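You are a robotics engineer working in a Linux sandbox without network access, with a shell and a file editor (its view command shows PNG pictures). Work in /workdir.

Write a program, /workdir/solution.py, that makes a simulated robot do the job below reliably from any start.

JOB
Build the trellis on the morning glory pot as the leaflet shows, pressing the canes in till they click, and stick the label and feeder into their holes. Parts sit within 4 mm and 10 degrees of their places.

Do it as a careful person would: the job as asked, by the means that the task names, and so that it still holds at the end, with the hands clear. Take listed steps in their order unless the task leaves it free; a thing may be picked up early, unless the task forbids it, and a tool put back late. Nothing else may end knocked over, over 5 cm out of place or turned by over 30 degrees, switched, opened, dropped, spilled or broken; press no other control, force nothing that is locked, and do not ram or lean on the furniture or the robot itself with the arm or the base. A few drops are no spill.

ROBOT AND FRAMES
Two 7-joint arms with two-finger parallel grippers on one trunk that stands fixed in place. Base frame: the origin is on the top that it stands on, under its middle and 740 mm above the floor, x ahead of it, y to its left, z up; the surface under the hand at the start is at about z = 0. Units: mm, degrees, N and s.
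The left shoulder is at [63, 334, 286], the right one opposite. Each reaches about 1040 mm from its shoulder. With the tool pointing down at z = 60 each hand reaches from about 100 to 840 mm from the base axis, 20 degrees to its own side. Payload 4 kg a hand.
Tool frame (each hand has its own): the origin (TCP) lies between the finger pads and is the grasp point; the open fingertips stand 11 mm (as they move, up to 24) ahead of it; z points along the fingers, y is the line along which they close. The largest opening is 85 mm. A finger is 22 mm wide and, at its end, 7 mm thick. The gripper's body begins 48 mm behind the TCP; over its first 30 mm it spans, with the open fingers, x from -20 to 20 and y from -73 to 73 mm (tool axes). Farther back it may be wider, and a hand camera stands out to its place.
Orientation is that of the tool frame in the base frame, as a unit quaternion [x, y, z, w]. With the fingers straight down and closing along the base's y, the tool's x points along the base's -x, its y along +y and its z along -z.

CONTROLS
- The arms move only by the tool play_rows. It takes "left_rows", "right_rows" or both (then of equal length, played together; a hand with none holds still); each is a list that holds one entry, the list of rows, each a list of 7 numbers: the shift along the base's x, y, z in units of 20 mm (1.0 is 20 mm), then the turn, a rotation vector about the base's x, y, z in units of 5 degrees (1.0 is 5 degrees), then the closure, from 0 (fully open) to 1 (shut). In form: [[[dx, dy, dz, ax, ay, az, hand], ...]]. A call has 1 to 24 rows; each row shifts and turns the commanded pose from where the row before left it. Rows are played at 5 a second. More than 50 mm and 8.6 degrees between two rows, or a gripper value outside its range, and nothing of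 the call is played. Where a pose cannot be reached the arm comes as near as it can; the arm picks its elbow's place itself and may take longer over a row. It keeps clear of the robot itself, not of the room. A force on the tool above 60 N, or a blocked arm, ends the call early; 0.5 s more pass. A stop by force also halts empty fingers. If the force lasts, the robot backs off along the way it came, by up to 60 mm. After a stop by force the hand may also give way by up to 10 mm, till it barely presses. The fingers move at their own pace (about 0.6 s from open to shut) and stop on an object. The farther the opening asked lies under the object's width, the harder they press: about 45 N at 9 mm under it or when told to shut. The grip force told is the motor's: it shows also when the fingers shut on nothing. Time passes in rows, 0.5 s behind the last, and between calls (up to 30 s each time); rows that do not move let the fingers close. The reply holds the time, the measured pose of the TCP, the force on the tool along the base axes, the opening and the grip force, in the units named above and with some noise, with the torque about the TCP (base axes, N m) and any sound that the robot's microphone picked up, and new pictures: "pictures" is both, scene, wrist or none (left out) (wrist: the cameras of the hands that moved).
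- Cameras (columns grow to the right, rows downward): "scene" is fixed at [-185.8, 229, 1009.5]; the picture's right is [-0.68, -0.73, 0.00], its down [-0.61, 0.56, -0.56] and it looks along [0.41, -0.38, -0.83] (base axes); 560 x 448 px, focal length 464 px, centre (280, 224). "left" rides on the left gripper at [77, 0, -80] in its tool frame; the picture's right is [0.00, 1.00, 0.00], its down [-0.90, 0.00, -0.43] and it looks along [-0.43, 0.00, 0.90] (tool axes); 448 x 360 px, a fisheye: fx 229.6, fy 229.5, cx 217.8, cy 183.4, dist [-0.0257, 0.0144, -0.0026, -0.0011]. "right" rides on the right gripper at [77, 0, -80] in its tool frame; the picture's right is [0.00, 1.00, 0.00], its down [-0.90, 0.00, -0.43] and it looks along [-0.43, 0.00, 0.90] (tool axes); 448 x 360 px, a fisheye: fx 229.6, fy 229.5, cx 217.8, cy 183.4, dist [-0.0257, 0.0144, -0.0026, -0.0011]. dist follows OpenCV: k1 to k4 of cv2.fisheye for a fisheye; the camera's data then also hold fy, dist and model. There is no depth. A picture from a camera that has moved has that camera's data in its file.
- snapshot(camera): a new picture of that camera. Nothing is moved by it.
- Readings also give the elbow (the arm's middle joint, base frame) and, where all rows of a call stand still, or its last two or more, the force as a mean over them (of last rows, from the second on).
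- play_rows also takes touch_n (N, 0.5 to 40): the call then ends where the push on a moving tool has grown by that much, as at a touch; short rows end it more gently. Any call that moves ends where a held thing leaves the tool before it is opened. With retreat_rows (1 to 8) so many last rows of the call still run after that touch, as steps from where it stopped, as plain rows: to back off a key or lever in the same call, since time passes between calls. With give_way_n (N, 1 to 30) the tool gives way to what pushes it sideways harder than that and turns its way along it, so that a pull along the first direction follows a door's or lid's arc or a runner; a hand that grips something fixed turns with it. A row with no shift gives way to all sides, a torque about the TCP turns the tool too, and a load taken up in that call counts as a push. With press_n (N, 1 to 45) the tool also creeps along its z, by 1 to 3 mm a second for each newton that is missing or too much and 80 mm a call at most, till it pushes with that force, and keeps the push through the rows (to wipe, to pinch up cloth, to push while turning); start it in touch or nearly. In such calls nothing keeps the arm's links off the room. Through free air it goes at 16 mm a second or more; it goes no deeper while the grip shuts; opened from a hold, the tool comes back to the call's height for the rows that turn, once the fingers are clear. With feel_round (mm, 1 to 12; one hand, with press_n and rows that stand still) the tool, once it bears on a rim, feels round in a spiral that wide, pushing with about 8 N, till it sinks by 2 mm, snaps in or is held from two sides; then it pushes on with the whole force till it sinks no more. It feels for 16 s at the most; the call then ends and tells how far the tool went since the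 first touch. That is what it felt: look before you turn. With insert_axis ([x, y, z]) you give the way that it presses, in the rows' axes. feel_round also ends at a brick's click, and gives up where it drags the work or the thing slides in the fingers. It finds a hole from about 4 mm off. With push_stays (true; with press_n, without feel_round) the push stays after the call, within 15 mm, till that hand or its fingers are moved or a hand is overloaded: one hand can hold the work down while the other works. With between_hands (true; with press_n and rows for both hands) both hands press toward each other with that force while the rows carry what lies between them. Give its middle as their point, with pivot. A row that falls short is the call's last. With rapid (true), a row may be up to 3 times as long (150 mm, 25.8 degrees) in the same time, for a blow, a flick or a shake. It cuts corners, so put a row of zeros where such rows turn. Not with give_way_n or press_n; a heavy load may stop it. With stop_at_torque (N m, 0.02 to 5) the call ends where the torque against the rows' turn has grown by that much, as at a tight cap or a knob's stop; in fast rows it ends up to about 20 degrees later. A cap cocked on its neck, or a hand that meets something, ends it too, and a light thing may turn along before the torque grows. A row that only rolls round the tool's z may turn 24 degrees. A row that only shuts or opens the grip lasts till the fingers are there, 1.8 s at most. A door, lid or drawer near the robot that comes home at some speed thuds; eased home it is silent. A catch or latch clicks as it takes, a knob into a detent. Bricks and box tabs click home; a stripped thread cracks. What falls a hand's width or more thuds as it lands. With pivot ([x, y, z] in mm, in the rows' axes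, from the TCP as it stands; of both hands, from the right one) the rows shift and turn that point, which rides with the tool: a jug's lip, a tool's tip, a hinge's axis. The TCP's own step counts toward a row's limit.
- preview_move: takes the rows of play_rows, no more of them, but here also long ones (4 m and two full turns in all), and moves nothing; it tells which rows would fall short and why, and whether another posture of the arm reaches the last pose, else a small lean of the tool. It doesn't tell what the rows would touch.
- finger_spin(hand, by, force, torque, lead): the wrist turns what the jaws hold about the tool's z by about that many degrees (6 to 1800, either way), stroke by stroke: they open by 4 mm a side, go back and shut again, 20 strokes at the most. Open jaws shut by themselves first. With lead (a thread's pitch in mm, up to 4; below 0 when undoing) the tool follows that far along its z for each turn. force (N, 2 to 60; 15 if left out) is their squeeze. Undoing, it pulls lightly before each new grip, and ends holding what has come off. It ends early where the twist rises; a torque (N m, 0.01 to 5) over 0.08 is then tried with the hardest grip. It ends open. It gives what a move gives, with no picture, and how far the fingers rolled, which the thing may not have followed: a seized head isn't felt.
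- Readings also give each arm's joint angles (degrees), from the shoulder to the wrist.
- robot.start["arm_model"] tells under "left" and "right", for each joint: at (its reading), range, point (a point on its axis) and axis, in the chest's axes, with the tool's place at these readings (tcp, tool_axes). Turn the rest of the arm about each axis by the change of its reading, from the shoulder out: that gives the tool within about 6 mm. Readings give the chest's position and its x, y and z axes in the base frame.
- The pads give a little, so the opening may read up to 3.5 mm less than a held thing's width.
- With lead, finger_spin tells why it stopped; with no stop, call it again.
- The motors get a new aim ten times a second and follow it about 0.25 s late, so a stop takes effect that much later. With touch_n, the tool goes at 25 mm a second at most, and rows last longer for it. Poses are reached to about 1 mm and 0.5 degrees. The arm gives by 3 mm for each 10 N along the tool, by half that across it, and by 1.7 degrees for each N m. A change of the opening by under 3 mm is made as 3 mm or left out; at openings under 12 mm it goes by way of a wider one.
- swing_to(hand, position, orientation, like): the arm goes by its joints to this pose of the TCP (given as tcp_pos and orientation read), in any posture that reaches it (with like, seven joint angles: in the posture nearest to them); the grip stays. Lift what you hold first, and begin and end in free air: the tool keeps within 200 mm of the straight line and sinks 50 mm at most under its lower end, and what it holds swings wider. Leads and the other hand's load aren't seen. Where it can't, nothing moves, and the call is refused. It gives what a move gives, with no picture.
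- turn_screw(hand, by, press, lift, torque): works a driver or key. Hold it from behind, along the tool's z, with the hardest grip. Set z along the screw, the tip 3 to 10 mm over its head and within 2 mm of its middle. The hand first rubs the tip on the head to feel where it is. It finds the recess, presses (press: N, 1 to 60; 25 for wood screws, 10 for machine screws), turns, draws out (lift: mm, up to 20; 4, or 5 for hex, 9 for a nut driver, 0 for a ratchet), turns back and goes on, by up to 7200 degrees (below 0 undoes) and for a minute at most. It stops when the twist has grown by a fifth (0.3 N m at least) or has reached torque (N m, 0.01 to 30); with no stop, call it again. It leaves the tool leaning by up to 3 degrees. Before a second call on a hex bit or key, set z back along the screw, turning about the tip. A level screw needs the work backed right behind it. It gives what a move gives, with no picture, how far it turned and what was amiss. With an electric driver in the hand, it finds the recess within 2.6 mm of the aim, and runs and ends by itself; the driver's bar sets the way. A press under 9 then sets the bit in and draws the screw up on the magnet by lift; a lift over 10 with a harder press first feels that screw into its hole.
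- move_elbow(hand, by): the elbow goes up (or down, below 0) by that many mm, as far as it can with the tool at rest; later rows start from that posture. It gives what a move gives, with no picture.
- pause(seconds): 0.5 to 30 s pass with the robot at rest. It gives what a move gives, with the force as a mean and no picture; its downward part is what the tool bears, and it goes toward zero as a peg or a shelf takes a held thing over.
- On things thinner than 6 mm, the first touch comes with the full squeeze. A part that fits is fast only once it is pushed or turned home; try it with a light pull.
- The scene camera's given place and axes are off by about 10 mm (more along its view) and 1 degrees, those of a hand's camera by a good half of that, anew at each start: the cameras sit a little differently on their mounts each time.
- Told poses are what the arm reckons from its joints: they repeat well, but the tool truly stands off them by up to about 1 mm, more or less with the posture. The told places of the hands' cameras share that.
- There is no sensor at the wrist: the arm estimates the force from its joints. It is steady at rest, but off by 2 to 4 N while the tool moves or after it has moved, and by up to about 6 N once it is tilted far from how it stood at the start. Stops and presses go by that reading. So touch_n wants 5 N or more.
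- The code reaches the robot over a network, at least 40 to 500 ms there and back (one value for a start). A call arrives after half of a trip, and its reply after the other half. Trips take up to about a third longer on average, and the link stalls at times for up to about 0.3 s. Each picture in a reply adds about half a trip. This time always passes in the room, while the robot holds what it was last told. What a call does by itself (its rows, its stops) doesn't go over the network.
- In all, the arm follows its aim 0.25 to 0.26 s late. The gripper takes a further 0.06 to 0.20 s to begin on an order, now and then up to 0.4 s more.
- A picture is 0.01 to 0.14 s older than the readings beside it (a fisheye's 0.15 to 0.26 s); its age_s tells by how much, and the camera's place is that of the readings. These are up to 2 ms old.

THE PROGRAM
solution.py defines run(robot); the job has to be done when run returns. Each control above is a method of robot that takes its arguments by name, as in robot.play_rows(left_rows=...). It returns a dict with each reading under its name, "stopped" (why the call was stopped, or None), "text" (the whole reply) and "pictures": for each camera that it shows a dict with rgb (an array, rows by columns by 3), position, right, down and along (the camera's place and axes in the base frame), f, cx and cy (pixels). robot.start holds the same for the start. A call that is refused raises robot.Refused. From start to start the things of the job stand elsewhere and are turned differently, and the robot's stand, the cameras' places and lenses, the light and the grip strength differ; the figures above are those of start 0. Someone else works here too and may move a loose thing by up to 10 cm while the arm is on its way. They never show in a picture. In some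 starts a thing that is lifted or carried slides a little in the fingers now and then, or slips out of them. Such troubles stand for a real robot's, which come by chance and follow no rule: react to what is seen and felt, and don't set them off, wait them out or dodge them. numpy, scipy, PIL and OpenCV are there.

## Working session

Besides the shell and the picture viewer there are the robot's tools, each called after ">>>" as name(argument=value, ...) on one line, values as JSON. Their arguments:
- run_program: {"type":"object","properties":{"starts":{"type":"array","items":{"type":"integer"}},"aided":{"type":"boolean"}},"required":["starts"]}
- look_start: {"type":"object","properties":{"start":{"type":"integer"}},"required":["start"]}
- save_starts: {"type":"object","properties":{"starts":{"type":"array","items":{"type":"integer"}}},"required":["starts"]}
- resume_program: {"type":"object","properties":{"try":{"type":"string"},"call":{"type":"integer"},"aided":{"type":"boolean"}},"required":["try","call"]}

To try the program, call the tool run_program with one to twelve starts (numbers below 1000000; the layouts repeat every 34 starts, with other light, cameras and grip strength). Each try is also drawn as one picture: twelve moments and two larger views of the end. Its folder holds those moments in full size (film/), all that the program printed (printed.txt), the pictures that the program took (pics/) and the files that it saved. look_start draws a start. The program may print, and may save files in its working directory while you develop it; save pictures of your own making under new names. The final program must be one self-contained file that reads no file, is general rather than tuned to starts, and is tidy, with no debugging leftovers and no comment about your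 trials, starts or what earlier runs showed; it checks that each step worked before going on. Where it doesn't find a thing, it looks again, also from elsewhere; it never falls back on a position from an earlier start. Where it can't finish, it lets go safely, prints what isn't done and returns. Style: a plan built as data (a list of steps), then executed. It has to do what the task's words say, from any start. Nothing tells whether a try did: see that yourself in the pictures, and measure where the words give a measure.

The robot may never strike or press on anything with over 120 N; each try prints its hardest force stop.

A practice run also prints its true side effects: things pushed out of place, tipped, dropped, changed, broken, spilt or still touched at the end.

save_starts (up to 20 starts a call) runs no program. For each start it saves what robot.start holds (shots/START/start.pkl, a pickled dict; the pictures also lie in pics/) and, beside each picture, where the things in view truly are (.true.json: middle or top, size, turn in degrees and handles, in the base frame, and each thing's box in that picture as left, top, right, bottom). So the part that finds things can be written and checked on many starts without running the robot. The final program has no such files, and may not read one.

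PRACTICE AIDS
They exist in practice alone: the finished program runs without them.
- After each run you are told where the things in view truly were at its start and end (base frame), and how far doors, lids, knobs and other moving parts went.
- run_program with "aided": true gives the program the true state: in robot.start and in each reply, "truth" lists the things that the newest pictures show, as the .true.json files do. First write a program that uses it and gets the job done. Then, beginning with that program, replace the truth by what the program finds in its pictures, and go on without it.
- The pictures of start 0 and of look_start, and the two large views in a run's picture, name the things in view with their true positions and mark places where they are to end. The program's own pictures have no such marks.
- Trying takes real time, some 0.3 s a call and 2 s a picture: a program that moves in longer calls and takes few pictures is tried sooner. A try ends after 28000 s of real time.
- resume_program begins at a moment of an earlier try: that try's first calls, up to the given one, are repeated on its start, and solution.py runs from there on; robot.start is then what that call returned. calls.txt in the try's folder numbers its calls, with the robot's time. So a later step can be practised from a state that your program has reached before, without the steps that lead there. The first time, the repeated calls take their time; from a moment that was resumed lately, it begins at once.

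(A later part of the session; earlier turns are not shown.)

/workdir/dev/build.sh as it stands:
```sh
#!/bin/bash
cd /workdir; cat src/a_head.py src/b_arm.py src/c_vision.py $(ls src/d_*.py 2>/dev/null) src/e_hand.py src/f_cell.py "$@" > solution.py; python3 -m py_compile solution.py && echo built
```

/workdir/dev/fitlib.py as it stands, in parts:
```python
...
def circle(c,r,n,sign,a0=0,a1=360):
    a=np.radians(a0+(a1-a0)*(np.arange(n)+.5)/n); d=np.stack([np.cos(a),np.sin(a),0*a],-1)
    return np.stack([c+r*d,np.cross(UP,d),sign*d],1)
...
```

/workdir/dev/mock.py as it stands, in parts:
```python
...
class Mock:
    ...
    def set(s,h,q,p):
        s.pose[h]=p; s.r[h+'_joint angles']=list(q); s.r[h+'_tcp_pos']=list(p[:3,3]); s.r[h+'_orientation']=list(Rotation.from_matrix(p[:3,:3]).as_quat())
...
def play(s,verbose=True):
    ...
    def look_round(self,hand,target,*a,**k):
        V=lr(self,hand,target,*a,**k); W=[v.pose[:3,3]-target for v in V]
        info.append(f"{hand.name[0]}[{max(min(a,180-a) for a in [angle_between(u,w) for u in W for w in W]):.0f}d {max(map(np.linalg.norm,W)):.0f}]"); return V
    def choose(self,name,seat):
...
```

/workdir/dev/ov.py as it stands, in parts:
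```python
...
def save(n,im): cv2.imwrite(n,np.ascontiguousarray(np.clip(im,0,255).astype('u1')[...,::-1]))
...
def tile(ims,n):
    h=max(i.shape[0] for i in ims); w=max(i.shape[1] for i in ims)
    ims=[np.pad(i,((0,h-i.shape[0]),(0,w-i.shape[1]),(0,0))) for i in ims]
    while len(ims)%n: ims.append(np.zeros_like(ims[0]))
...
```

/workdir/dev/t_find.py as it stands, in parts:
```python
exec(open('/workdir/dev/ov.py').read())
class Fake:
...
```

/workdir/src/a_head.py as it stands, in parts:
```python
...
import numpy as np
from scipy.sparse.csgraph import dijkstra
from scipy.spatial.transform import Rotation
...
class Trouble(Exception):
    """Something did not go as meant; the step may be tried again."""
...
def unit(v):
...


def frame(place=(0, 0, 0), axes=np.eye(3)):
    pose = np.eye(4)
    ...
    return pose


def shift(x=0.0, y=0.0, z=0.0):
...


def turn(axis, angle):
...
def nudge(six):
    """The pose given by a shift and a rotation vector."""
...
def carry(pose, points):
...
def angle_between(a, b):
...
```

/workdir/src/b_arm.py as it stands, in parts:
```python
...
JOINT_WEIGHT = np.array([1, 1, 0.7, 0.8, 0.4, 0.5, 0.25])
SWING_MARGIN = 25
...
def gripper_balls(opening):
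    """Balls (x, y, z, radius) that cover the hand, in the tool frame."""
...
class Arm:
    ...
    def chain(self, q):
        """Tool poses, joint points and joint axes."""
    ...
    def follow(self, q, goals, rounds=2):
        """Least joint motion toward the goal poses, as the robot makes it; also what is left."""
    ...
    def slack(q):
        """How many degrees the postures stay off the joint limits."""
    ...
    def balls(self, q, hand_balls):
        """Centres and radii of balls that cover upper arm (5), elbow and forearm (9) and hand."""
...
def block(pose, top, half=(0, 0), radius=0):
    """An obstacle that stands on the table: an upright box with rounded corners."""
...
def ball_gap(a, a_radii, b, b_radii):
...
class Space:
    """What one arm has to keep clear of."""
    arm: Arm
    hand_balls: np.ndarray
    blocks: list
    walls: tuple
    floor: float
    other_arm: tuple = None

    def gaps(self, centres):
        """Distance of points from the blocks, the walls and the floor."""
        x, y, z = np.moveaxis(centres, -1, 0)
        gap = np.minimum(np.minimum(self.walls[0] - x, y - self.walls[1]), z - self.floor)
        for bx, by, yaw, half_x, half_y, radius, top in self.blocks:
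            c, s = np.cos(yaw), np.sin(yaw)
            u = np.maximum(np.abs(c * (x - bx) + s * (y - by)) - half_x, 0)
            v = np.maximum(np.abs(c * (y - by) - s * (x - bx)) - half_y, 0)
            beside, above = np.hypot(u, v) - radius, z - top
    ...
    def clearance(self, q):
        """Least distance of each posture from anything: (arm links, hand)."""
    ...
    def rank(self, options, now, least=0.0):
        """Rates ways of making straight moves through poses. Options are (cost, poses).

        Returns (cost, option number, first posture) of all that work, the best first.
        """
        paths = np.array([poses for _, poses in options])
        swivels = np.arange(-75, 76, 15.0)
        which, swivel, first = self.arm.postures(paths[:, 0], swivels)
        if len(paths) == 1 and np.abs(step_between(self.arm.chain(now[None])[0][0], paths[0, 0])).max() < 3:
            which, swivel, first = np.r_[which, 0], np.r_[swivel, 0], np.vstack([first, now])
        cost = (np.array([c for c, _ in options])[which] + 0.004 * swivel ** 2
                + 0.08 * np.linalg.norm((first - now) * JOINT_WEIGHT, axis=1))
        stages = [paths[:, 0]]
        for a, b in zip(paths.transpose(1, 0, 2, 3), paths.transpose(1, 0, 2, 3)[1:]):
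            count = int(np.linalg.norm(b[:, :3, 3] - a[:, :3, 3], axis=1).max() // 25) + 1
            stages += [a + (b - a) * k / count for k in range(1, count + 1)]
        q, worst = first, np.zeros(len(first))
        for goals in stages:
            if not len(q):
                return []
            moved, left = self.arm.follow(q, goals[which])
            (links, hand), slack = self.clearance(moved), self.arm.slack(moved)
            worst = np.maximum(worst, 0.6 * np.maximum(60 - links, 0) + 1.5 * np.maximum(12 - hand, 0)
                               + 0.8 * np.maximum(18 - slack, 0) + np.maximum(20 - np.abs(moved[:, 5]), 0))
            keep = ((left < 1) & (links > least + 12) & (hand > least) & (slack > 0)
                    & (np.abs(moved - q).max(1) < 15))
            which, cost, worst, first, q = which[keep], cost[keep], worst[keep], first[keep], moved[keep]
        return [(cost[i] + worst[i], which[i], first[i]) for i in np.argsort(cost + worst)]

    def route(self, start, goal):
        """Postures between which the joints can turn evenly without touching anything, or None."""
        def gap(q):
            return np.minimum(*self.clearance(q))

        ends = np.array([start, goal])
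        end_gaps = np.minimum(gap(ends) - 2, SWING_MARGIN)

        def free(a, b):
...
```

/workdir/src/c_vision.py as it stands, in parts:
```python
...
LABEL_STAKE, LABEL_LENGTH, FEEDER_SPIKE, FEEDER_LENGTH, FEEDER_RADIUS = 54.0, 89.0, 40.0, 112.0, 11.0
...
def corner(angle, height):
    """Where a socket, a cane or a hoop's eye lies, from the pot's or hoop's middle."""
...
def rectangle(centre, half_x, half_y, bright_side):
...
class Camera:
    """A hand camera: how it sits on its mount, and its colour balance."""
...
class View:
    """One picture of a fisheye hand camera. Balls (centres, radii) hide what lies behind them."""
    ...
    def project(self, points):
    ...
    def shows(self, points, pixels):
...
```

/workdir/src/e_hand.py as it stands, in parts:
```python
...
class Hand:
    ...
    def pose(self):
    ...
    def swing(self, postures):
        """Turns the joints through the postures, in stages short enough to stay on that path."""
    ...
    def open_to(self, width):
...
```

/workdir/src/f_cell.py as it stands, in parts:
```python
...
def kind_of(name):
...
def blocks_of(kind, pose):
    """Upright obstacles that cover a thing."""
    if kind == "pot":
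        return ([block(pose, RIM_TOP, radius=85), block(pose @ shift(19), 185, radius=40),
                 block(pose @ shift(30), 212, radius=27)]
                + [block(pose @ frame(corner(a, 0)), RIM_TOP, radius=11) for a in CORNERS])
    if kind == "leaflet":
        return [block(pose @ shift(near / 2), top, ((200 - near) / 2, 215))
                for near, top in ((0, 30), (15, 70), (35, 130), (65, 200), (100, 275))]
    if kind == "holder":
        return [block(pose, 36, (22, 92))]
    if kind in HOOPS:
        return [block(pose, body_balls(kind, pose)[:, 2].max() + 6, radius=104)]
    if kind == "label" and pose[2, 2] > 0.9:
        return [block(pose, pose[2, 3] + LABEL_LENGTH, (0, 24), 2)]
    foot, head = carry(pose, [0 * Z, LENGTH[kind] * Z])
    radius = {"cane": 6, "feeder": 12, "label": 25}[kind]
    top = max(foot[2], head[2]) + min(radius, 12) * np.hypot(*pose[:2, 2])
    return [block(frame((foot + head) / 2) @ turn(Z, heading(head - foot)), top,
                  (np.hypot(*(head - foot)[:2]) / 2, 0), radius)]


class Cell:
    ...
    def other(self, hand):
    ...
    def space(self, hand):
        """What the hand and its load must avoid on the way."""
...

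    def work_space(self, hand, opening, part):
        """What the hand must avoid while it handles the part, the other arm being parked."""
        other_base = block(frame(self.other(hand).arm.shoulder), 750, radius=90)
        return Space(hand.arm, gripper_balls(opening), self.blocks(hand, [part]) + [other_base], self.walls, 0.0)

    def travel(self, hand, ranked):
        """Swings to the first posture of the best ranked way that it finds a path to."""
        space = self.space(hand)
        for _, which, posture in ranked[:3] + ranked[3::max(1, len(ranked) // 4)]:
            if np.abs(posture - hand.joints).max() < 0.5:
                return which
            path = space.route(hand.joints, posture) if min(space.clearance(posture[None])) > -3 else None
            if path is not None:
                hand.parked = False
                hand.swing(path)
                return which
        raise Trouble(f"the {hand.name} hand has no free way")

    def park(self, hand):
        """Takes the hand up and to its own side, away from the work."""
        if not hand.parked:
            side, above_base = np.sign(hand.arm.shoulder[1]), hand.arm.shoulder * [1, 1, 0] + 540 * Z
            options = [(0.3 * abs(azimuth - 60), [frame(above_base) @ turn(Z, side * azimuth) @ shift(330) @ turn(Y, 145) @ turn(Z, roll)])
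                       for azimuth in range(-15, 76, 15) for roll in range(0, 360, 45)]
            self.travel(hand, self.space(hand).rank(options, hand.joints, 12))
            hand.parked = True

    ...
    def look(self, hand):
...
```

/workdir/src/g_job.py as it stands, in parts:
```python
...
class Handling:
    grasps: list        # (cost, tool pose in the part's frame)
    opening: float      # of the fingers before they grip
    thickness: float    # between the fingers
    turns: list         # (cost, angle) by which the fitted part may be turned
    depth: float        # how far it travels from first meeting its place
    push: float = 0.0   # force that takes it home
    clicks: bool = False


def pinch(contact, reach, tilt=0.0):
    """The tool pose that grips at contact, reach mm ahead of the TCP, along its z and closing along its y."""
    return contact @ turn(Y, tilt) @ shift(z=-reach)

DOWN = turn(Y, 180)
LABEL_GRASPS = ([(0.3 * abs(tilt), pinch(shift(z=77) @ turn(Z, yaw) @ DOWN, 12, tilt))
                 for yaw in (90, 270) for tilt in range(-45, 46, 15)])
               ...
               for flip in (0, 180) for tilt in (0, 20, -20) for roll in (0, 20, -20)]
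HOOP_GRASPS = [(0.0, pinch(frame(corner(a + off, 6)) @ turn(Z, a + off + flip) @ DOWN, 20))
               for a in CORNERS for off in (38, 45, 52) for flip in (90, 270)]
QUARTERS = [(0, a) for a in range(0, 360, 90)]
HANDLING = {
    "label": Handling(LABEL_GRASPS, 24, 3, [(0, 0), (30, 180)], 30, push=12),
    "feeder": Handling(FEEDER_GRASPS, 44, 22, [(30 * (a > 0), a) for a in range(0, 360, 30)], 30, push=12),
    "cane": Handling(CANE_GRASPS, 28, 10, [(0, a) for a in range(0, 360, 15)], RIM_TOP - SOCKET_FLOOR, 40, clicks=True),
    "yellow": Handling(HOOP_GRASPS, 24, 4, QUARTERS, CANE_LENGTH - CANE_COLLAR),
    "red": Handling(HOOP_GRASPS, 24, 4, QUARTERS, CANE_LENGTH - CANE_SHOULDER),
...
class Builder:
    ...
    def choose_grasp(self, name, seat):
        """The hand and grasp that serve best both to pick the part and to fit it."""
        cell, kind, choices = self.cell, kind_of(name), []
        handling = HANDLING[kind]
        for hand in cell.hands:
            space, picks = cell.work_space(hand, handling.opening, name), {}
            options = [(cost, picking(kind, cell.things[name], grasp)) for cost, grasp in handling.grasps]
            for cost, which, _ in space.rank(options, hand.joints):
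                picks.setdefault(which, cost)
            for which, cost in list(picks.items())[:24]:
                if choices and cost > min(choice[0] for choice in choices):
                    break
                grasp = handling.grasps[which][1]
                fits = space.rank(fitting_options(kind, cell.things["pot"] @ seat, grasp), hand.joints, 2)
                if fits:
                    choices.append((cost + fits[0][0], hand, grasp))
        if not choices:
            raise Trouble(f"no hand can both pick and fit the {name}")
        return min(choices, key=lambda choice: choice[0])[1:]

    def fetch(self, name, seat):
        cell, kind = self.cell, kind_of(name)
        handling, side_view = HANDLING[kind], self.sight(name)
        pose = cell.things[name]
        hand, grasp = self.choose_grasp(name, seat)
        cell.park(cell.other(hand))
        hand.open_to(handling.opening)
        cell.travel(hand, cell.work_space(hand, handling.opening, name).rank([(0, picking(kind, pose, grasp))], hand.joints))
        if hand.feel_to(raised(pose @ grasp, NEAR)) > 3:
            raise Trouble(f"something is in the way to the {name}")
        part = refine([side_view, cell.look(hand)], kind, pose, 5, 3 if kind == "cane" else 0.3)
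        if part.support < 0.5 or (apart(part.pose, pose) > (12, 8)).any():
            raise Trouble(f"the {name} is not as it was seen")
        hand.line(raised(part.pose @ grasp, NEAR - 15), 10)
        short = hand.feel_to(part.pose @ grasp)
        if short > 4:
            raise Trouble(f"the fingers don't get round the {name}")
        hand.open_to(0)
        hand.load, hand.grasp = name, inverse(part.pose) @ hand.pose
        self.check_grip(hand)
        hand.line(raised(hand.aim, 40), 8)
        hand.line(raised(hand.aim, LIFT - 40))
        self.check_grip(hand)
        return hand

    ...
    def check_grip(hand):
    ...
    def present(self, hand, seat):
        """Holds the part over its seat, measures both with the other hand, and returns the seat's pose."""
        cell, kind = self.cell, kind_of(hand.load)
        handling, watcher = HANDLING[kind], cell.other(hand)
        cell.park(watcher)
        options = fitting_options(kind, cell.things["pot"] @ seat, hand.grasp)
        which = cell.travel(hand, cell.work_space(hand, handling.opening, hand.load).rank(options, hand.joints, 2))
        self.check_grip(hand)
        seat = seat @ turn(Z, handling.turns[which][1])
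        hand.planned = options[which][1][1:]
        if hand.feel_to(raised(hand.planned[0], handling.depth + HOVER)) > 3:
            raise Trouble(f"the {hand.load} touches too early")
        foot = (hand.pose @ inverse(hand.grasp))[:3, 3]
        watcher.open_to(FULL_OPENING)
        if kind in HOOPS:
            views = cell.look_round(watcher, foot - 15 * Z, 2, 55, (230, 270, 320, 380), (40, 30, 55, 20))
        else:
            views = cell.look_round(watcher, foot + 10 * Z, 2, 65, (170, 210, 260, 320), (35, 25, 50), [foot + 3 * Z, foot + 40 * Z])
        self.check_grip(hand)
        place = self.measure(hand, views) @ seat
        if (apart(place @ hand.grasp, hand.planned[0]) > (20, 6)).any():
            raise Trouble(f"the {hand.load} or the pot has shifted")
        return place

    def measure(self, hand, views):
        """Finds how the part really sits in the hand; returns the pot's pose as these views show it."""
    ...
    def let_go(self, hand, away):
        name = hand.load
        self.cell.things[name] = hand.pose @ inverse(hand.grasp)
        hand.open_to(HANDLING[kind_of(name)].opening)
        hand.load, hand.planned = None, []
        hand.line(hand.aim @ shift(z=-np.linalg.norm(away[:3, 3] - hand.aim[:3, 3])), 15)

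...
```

```bash
cd /workdir; cat > /tmp/t.py <<'EOF'
exec(open('/workdir/dev/ov.py').read())
log=pickle.load(open('runs/006_start5/log.pkl','rb'))
cams={'left':Camera(),'right':Camera()}; cams['right'].mount=nudge(np.array([-4.56,6.33,-8.94,-0.42,-0.21,0.43])); cams['left'].mount=nudge(np.array([2.68,-0.6,-5.78,0.24,0.43,0.14]))
pots={'right':shift(404.79,88.53),'left':shift(405.49,91.28)}
g=np.stack(np.meshgrid(np.arange(-60,91,1.5),np.arange(-75,76,1.5),np.arange(105,225,1.5),indexing='ij'),-1); ok=np.zeros(g.shape[:3]); n=0*ok
for a in log[:8]+[log[11]]:
    v=View(a[2],cams[a[1]],(np.zeros((0,3)),np.zeros(0))); P=carry(pots[a[1]],g).reshape(101,-1,3); px=v.project(P)
    r,gg,b=cv2.split(v.rgb); m=cv2.dilate(np.uint8((gg>r*1.02)&(gg>b*1.15)),np.ones((3,3)))
    hid=cv2.dilate(np.uint8((v.rgb.max(2)<70)&(np.arange(360)[:,None]>215)),np.ones((9,9)))
    s=(v.shows(P,px)&(cv2.remap(hid,px.astype('f4'),None,0)==0)).reshape(ok.shape); ok+=s*cv2.remap(m,px.astype('f4'),None,0).reshape(ok.shape); n+=s
occ=(ok>=n-0)&(n>=6)
H=np.where(occ,g[...,2],0).max(2); im=cv2.applyColorMap(np.uint8(np.clip((H-100)*2.2,0,255)),cv2.COLORMAP_JET)[...,::-1].copy(); im[H==0]=0
im=cv2.resize(im[::-1,::-1],None,fx=6,fy=6,interpolation=0)
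f=lambda x,y:(int((75-y)*4),int((90-x)*4))
for x in range(-40,81,20):
  for y in range(-60,61,20): cv2.drawMarker(im,f(x,y),(255,255,255),0,4)
cv2.rectangle(im,f(-43.5,45),f(-40.5,-5),(255,255,255)); cv2.circle(im,f(-24,-36),44,(255,255,255)); cv2.circle(im,f(0,0),5,(255,255,255))
side=cv2.resize(np.uint8(occ.any(1).T[::-1]*255),None,fx=6,fy=6,interpolation=0)
save('v/a.png',tile([im,np.repeat(side[...,None],3,2)],2))
for z0 in range(120,220,10):
    P=g[occ&(g[...,2]>=z0)&(g[...,2]<z0+10)]
    if len(P): c,r=cv2.minEnclosingCircle(P[:,:2].astype('f4')); print(z0,len(P),P.min(0)[:2],P.max(0)[:2],np.round(c),round(r))
EOF
python3 /tmp/t.py
```

```text
120 1934 [  3.  -25.5] [34.5 28.5] [14.  2.] 27
130 4701 [ -6. -39.] [40.5 36. ] [17. -1.] 39
140 3191 [ -6. -45.] [37.5 37.5] [17. -4.] 43
150 1646 [ -4.5 -34.5] [40.5 30. ] [10. -2.] 35
160 2647 [ -4.5 -24. ] [54.  28.5] [25.  4.] 31
170 646 [ 16.5 -16.5] [55.5 27. ] [34.  7.] 24
180 290 [ 16.5 -22.5] [49.5  9. ] [32. -8.] 20
190 1807 [  9.  -25.5] [40.5 28.5] [33.  2.] 27
200 394 [ 13.5 -15. ] [31.5 28.5] [22.  7.] 23
210 10 [13.5 -9. ] [16.5 -6. ] [15. -8.] 2
```

View /workdir/v/a.png

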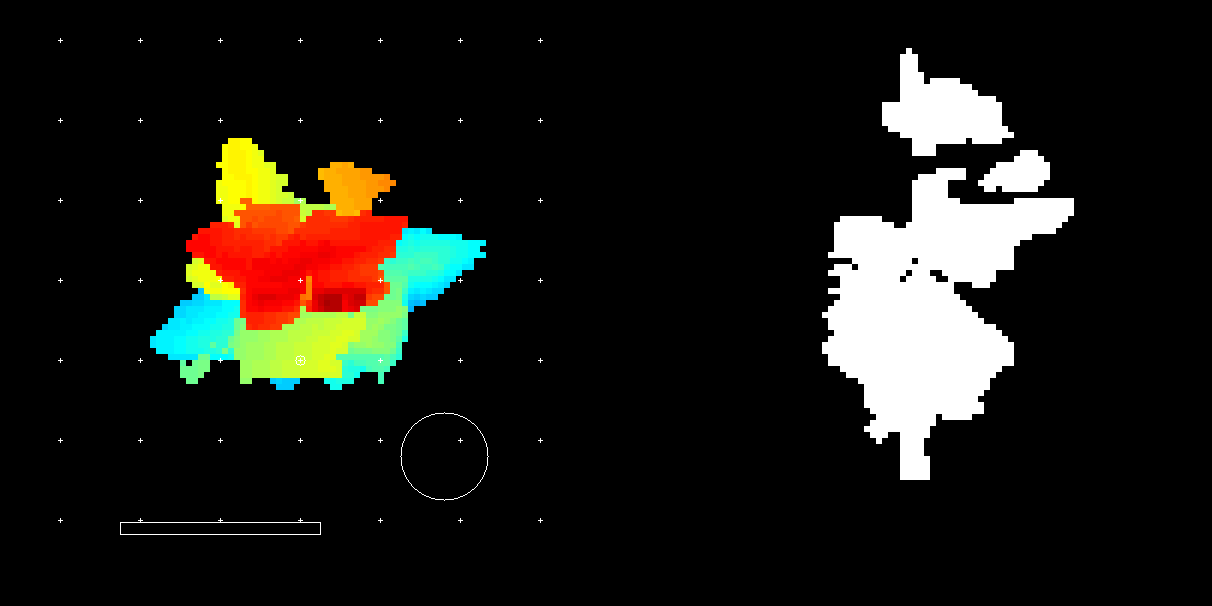

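```bash
cd /workdir; python3 - <<'EOF'
p='src/f_cell.py'; s=open(p).read()
s=s.replace('''block(pose @ shift(19), 185, radius=40),
                 block(pose @ shift(30), 212, radius=27)]''','''block(pose @ shift(19, -3), 166, (14, 31), 12),
                 block(pose @ shift(32, 1), 212, (13, 17), 12)]''')
open(p,'w').write(s)
p='src/g_job.py'; s=open(p).read()
s=s.replace('''    clicks: bool = False
''','''    clicks: bool = False

    @property
    def release(self):
        return self.thickness + 12
''')
s=s.replace('pinch(shift(z=77) @ turn(Z, yaw) @ DOWN, 12, tilt)','pinch(shift(z=LABEL_LENGTH - 10) @ turn(Z, yaw) @ DOWN, 14, tilt)')
s=s.replace('''            space, picks = cell.work_space(hand, handling.opening, name), {}
''','''            picks = {}
''').replace('for cost, which, _ in space.rank(options, hand.joints):','for cost, which, _ in cell.work_space(hand, handling.opening, name).rank(options, hand.joints):')
s=s.replace('''            for which, cost in list(picks.items())[:24]:''','''            space = cell.work_space(hand, handling.release, name)
            for which, cost in list(picks.items())[:24]:''')
s=s.replace('cell.work_space(hand, handling.opening, hand.load)','cell.work_space(hand, handling.release, hand.load)')
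s=s.replace('hand.open_to(HANDLING[kind_of(name)].opening)','hand.open_to(HANDLING[kind_of(name)].release)')
open(p,'w').write(s)
EOF
dev/build.sh src/g_job.py; export OMP_NUM_THREADS=1 OPENBLAS_NUM_THREADS=1; (python3 dev/mock.py 5 0 9 > /tmp/o1 2>&1 & python3 dev/mock.py 3 24 > /tmp/o2 2>&1; wait); cat /tmp/o1 /tmp/o2
```

```text
built
Still running in the background as job /tmp/bash_jobs.1000/e3074156a478 (pid 2618).
```

```bash
cat /tmp/o1 /tmp/o2; ps aux | grep mock | head; which py-spy
```

```text
5 OK calls 413 sw 182 slack 3 141s r[85d 220] l[85d 220] ll:L5 r[19d 260] fr:R42 l[71d 320] c1:R12 l[76d 210] c2:L11 r[64d 260] c3:R12 l[64d 260] c4:L9 r[71d 260] yw:R19 l[45d 270] rd:R6 l[43d 320]
3 FAIL set the red hoop on the tips: no hand can both pick and fit the red calls 358 sw 151 slack 0 35s l[32d 310] r[85d 220] ll:R5 l[28d 320] fr:R7 l[19d 210] c1:R8 l[10d 320] c2:R6 l[28d 260] c3:R12 l[14d 320] c4:R9 l[28d 260] yw:R1 l[33d 270]
24 FAIL press cane 3 into its socket: the right hand has no free way calls 240 sw 113 slack 0 279s r[84d 220] l[85d 220] ll:L5 r[55d 320] fr:R42 l[71d 320] c1:L14 r[71d 260] c2:L11 r[71d 320] c3:R9
agent     2651  0.0  0.0   4320  2592 ?        S    18:45   0:00 grep mockwhich: no py-spy in (/usr/local/sbin:/usr/local/bin:/usr/sbin:/usr/bin:/sbin:/bin)
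```

```bash
kill -- -$(cat /tmp/bash_jobs.1000/e3074156a478/pid); cd /workdir; python3 - <<'EOF'
p='src/b_arm.py'; s=open(p).read()
a=s.index('    def route(self')
s=s[:a]+'''    def route(self, start, goals, costs):
        """The best of the goal postures that can be reached, and the postures on the way; or None.

        Between these the joints can turn evenly without anything being touched.
        """
        def gap(q):
            return np.minimum(*self.clearance(q))

        ends = np.vstack([start, goals])
        end_gaps = np.minimum(gap(ends) - 2, SWING_MARGIN)

        def free(q):
            off = np.abs((q[:, None] - ends) * JOINT_WEIGHT).sum(2)
            return gap(q) >= np.minimum((end_gaps + 0.5 * off).min(1), SWING_MARGIN)

        def free_between(a, b):
            q = np.linspace(a, b, int(np.abs((b - a) * JOINT_WEIGHT).sum() / 1.5) + 2)
            return free(q[::8]).all() and free(q).all()

        if free_between(start, goals[0]):
            return 0, [goals[0]]
        random, nodes, q = np.random.default_rng(0), [ends], ends
        for level in range(1, 9):
            tools = self.arm.chain(q)[0]
            tools[:, :3, 3] += 25 * Z - 15 * tools[:, :3, 2]
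            q = self.arm.follow(q, tools)[0]
            nodes += [q] if level in (2, 5, 8) else [q[:1]]
        nodes = np.vstack(nodes)
        share = random.uniform(size=(900, 1))
        nodes = np.vstack([nodes, share * q[0] + (1 - share) * nodes[random.integers(len(nodes), size=900)]
                           + random.normal(size=(900, 7)) * random.uniform(3, 35, (900, 1))])
        keep = (self.arm.slack(nodes) > 0) & free(nodes)
        keep[:len(ends)] = True
        nodes = nodes[keep][:330]
        far = np.linalg.norm((nodes[:, None] - nodes) * JOINT_WEIGHT, axis=2)
        linked = far <= np.sort(far, 1)[:, [min(14, len(far) - 1)]]
        linked[0, :len(ends)] = True
        length = csr_matrix((linked | linked.T) * (0.06 * far + 1))
        checked = set()
        for _ in range(500):
            total, before = dijkstra(length, indices=0, return_predecessors=True)
            path = [1 + np.argmin(total[1:len(ends)] + costs)]
            if not np.isfinite(total[path[0]]):
                break
            while path[-1] != 0:
                path.append(before[path[-1]])
            for a, b in zip(path, path[1:]):
                if (a, b) not in checked and not free_between(nodes[a], nodes[b]):
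                    length[a, b] = length[b, a] = np.inf
                    break
                checked.add((a, b))
            else:
                way = [0]
                while way[-1] != path[0]:
                    ahead = path[:path.index(way[-1])]
                    way.append(next(n for n in ahead if n == ahead[-1] or free_between(nodes[way[-1]], nodes[n])))
                return path[0] - 1, list(nodes[way[1:]])
        return None


'''
s=s.replace('''    other_arm: tuple = None
''','''    other_arm: tuple = None
    room: np.ndarray = None     # points that are better left free
''')
s=s.replace('''        return [(cost[i] + worst[i], which[i], first[i]) for i in np.argsort(cost + worst)]''','''        cost = cost + worst
        if self.room is not None and len(q):
            centres, radii = self.arm.balls(q, self.hand_balls)
            cost += 0.4 * np.maximum(200 - ball_gap(centres, radii, self.room, np.zeros(len(self.room))), 0)
        return [(cost[i], which[i], first[i]) for i in np.argsort(cost)]''')
open(p,'w').write(s)
p='src/a_head.py'; s=open(p).read()
s=s.replace('from scipy.sparse.csgraph','from scipy.sparse import csr_matrix\nfrom scipy.sparse.csgraph')
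open(p,'w').write(s)
p='src/f_cell.py'; s=open(p).read()
a=s.index('    def travel(self'); b=s.index('    def park(self')
s=s[:a]+'''    def travel(self, hand, ranked):
        """Swings to the first posture of a well ranked way that it finds a path to; returns its option."""
        space, goals = self.space(hand), []
        for way in ranked:
            if len(goals) < 30 and all(np.abs(way[2] - goal[2]).max() > 10 + len(goals) for goal in goals):
                goals += [way] if min(space.clearance(way[2][None])) > -3 else []
        route = goals and space.route(hand.joints, np.array([g[2] for g in goals]), np.array([g[0] for g in goals]))
        if not route:
            raise Trouble(f"the {hand.name} hand has no free way")
        _, which, posture = goals[route[0]]
        if np.abs(posture - hand.joints).max() > 0.5:
            hand.parked = False
            hand.swing(route[1])
        return which

'''+s[b:]
a=s.index('    def work_space(self'); b=s.index('    def travel(self')
s=s[:a]+'''    def work_space(self, hand, opening, part, watched=False):
        """What the hand must avoid while it handles the part, the other arm being parked or about to watch."""
        shoulder = self.other(hand).arm.shoulder
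        blocks = self.blocks(hand, [part]) + [block(frame(shoulder), 750, radius=90)]
        room = None
        if watched:
            pot = self.things["pot"][:3, 3]
            room = np.linspace(pot + 200 * unit(shoulder - pot) + 200 * Z, shoulder + 300 * Z, 5)
        return Space(hand.arm, gripper_balls(opening), blocks, self.walls, 0.0, room=room)

'''+s[b:]
open(p,'w').write(s)
p='src/g_job.py'; s=open(p).read()
s=s.replace('cell.work_space(hand, handling.release, name)','cell.work_space(hand, handling.release, name, True)').replace('cell.work_space(hand, handling.release, hand.load)','cell.work_space(hand, handling.release, hand.load, True)')
s=s.replace('''HOOP_GRASPS = [(0.0, pinch(frame(corner(a + off, 6)) @ turn(Z, a + off + flip) @ DOWN, 20))
               for a in CORNERS for off in (38, 45, 52) for flip in (90, 270)]''','''HOOP_GRASPS = [(abs(tilt), pinch(frame(corner(a + off, 6)) @ turn(Z, a + off + flip) @ DOWN, 24.5 if tilt else 20, tilt))
               for a in CORNERS for off in (38, 45, 52) for flip in (90, 270) for tilt in (0, 25, -25)]''')
s=s.replace('''        self.check_grip(hand)
        place = self.measure(hand, views) @ seat''','''        self.check_grip(hand)
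        if hand.pose[2, 2] < -0.7:
            views.append(cell.look(hand))
        place = self.measure(hand, views) @ seat''')
open(p,'w').write(s)
p='dev/mock.py'; s=open(p).read()
s=s.replace("""info.append(f"{hand.name[0]}[{max(min(a,180-a) for a in [angle_between(u,w) for u in W for w in W]):.0f}d {max(map(np.linalg.norm,W)):.0f}]")""","""info.append(f"{max(min(a,180-a) for a in [angle_between(u,w) for u in W for w in W]):.0f}/{max(map(np.linalg.norm,W))/10:.0f}")""")
open(p,'w').write(s)
EOF
dev/build.sh src/g_job.py; export OMP_NUM_THREADS=1 OPENBLAS_NUM_THREADS=1; (timeout 400 python3 dev/mock.py 5 0 9 > /tmp/o1 2>&1 & timeout 400 python3 dev/mock.py 3 24 11 > /tmp/o2 2>&1; wait); cat /tmp/o1 /tmp/o2
```

```text
built
5 OK calls 402 sw 163 slack 3 36s 85/22 84/22 ll:L8 72/32 fr:R42 60/32 c1:R12 71/26 c2:L11 64/32 c3:R12 64/26 c4:L9 64/32 yw:R57 45/27 rd:R18 38/32
0 OK calls 456 sw 215 slack 2 40s 84/22 85/31 ll:R1 90/32 fr:R42 76/32 c1:R9 71/26 c2:L6 87/32 c3:R9 48/21 c4:L0 87/32 yw:R21 66/32 rd:R15 56/27
9 OK calls 426 sw 187 slack 0 34s 56/22 85/22 ll:R12 41/21 fr:R7 37/21 c1:R17 45/32 c2:L3 80/26 c3:R15 48/26 c4:L0 81/32 yw:R39 33/32 rd:R15 43/27
3 OK calls 411 sw 172 slack 1 27s 32/31 85/22 ll:R5 28/21 fr:R7 12/21 c1:R8 15/32 c2:R6 28/26 c3:R12 12/26 c4:R9 40/21 yw:R3 33/27 rd:R49 33/38
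24 FAIL press cane 3 into its socket: the right hand has no free way calls 227 sw 96 slack 0 23s 84/22 85/22 ll:L8 64/32 fr:R42 64/32 c1:L14 71/26 c2:L11 64/32 c3:R12
11 FAIL press cane 1 into its socket: the right hand has no free way calls 144 sw 67 slack 2 17s 85/22 84/22 ll:L1 64/32 fr:L49 52/32 c1:R12
```

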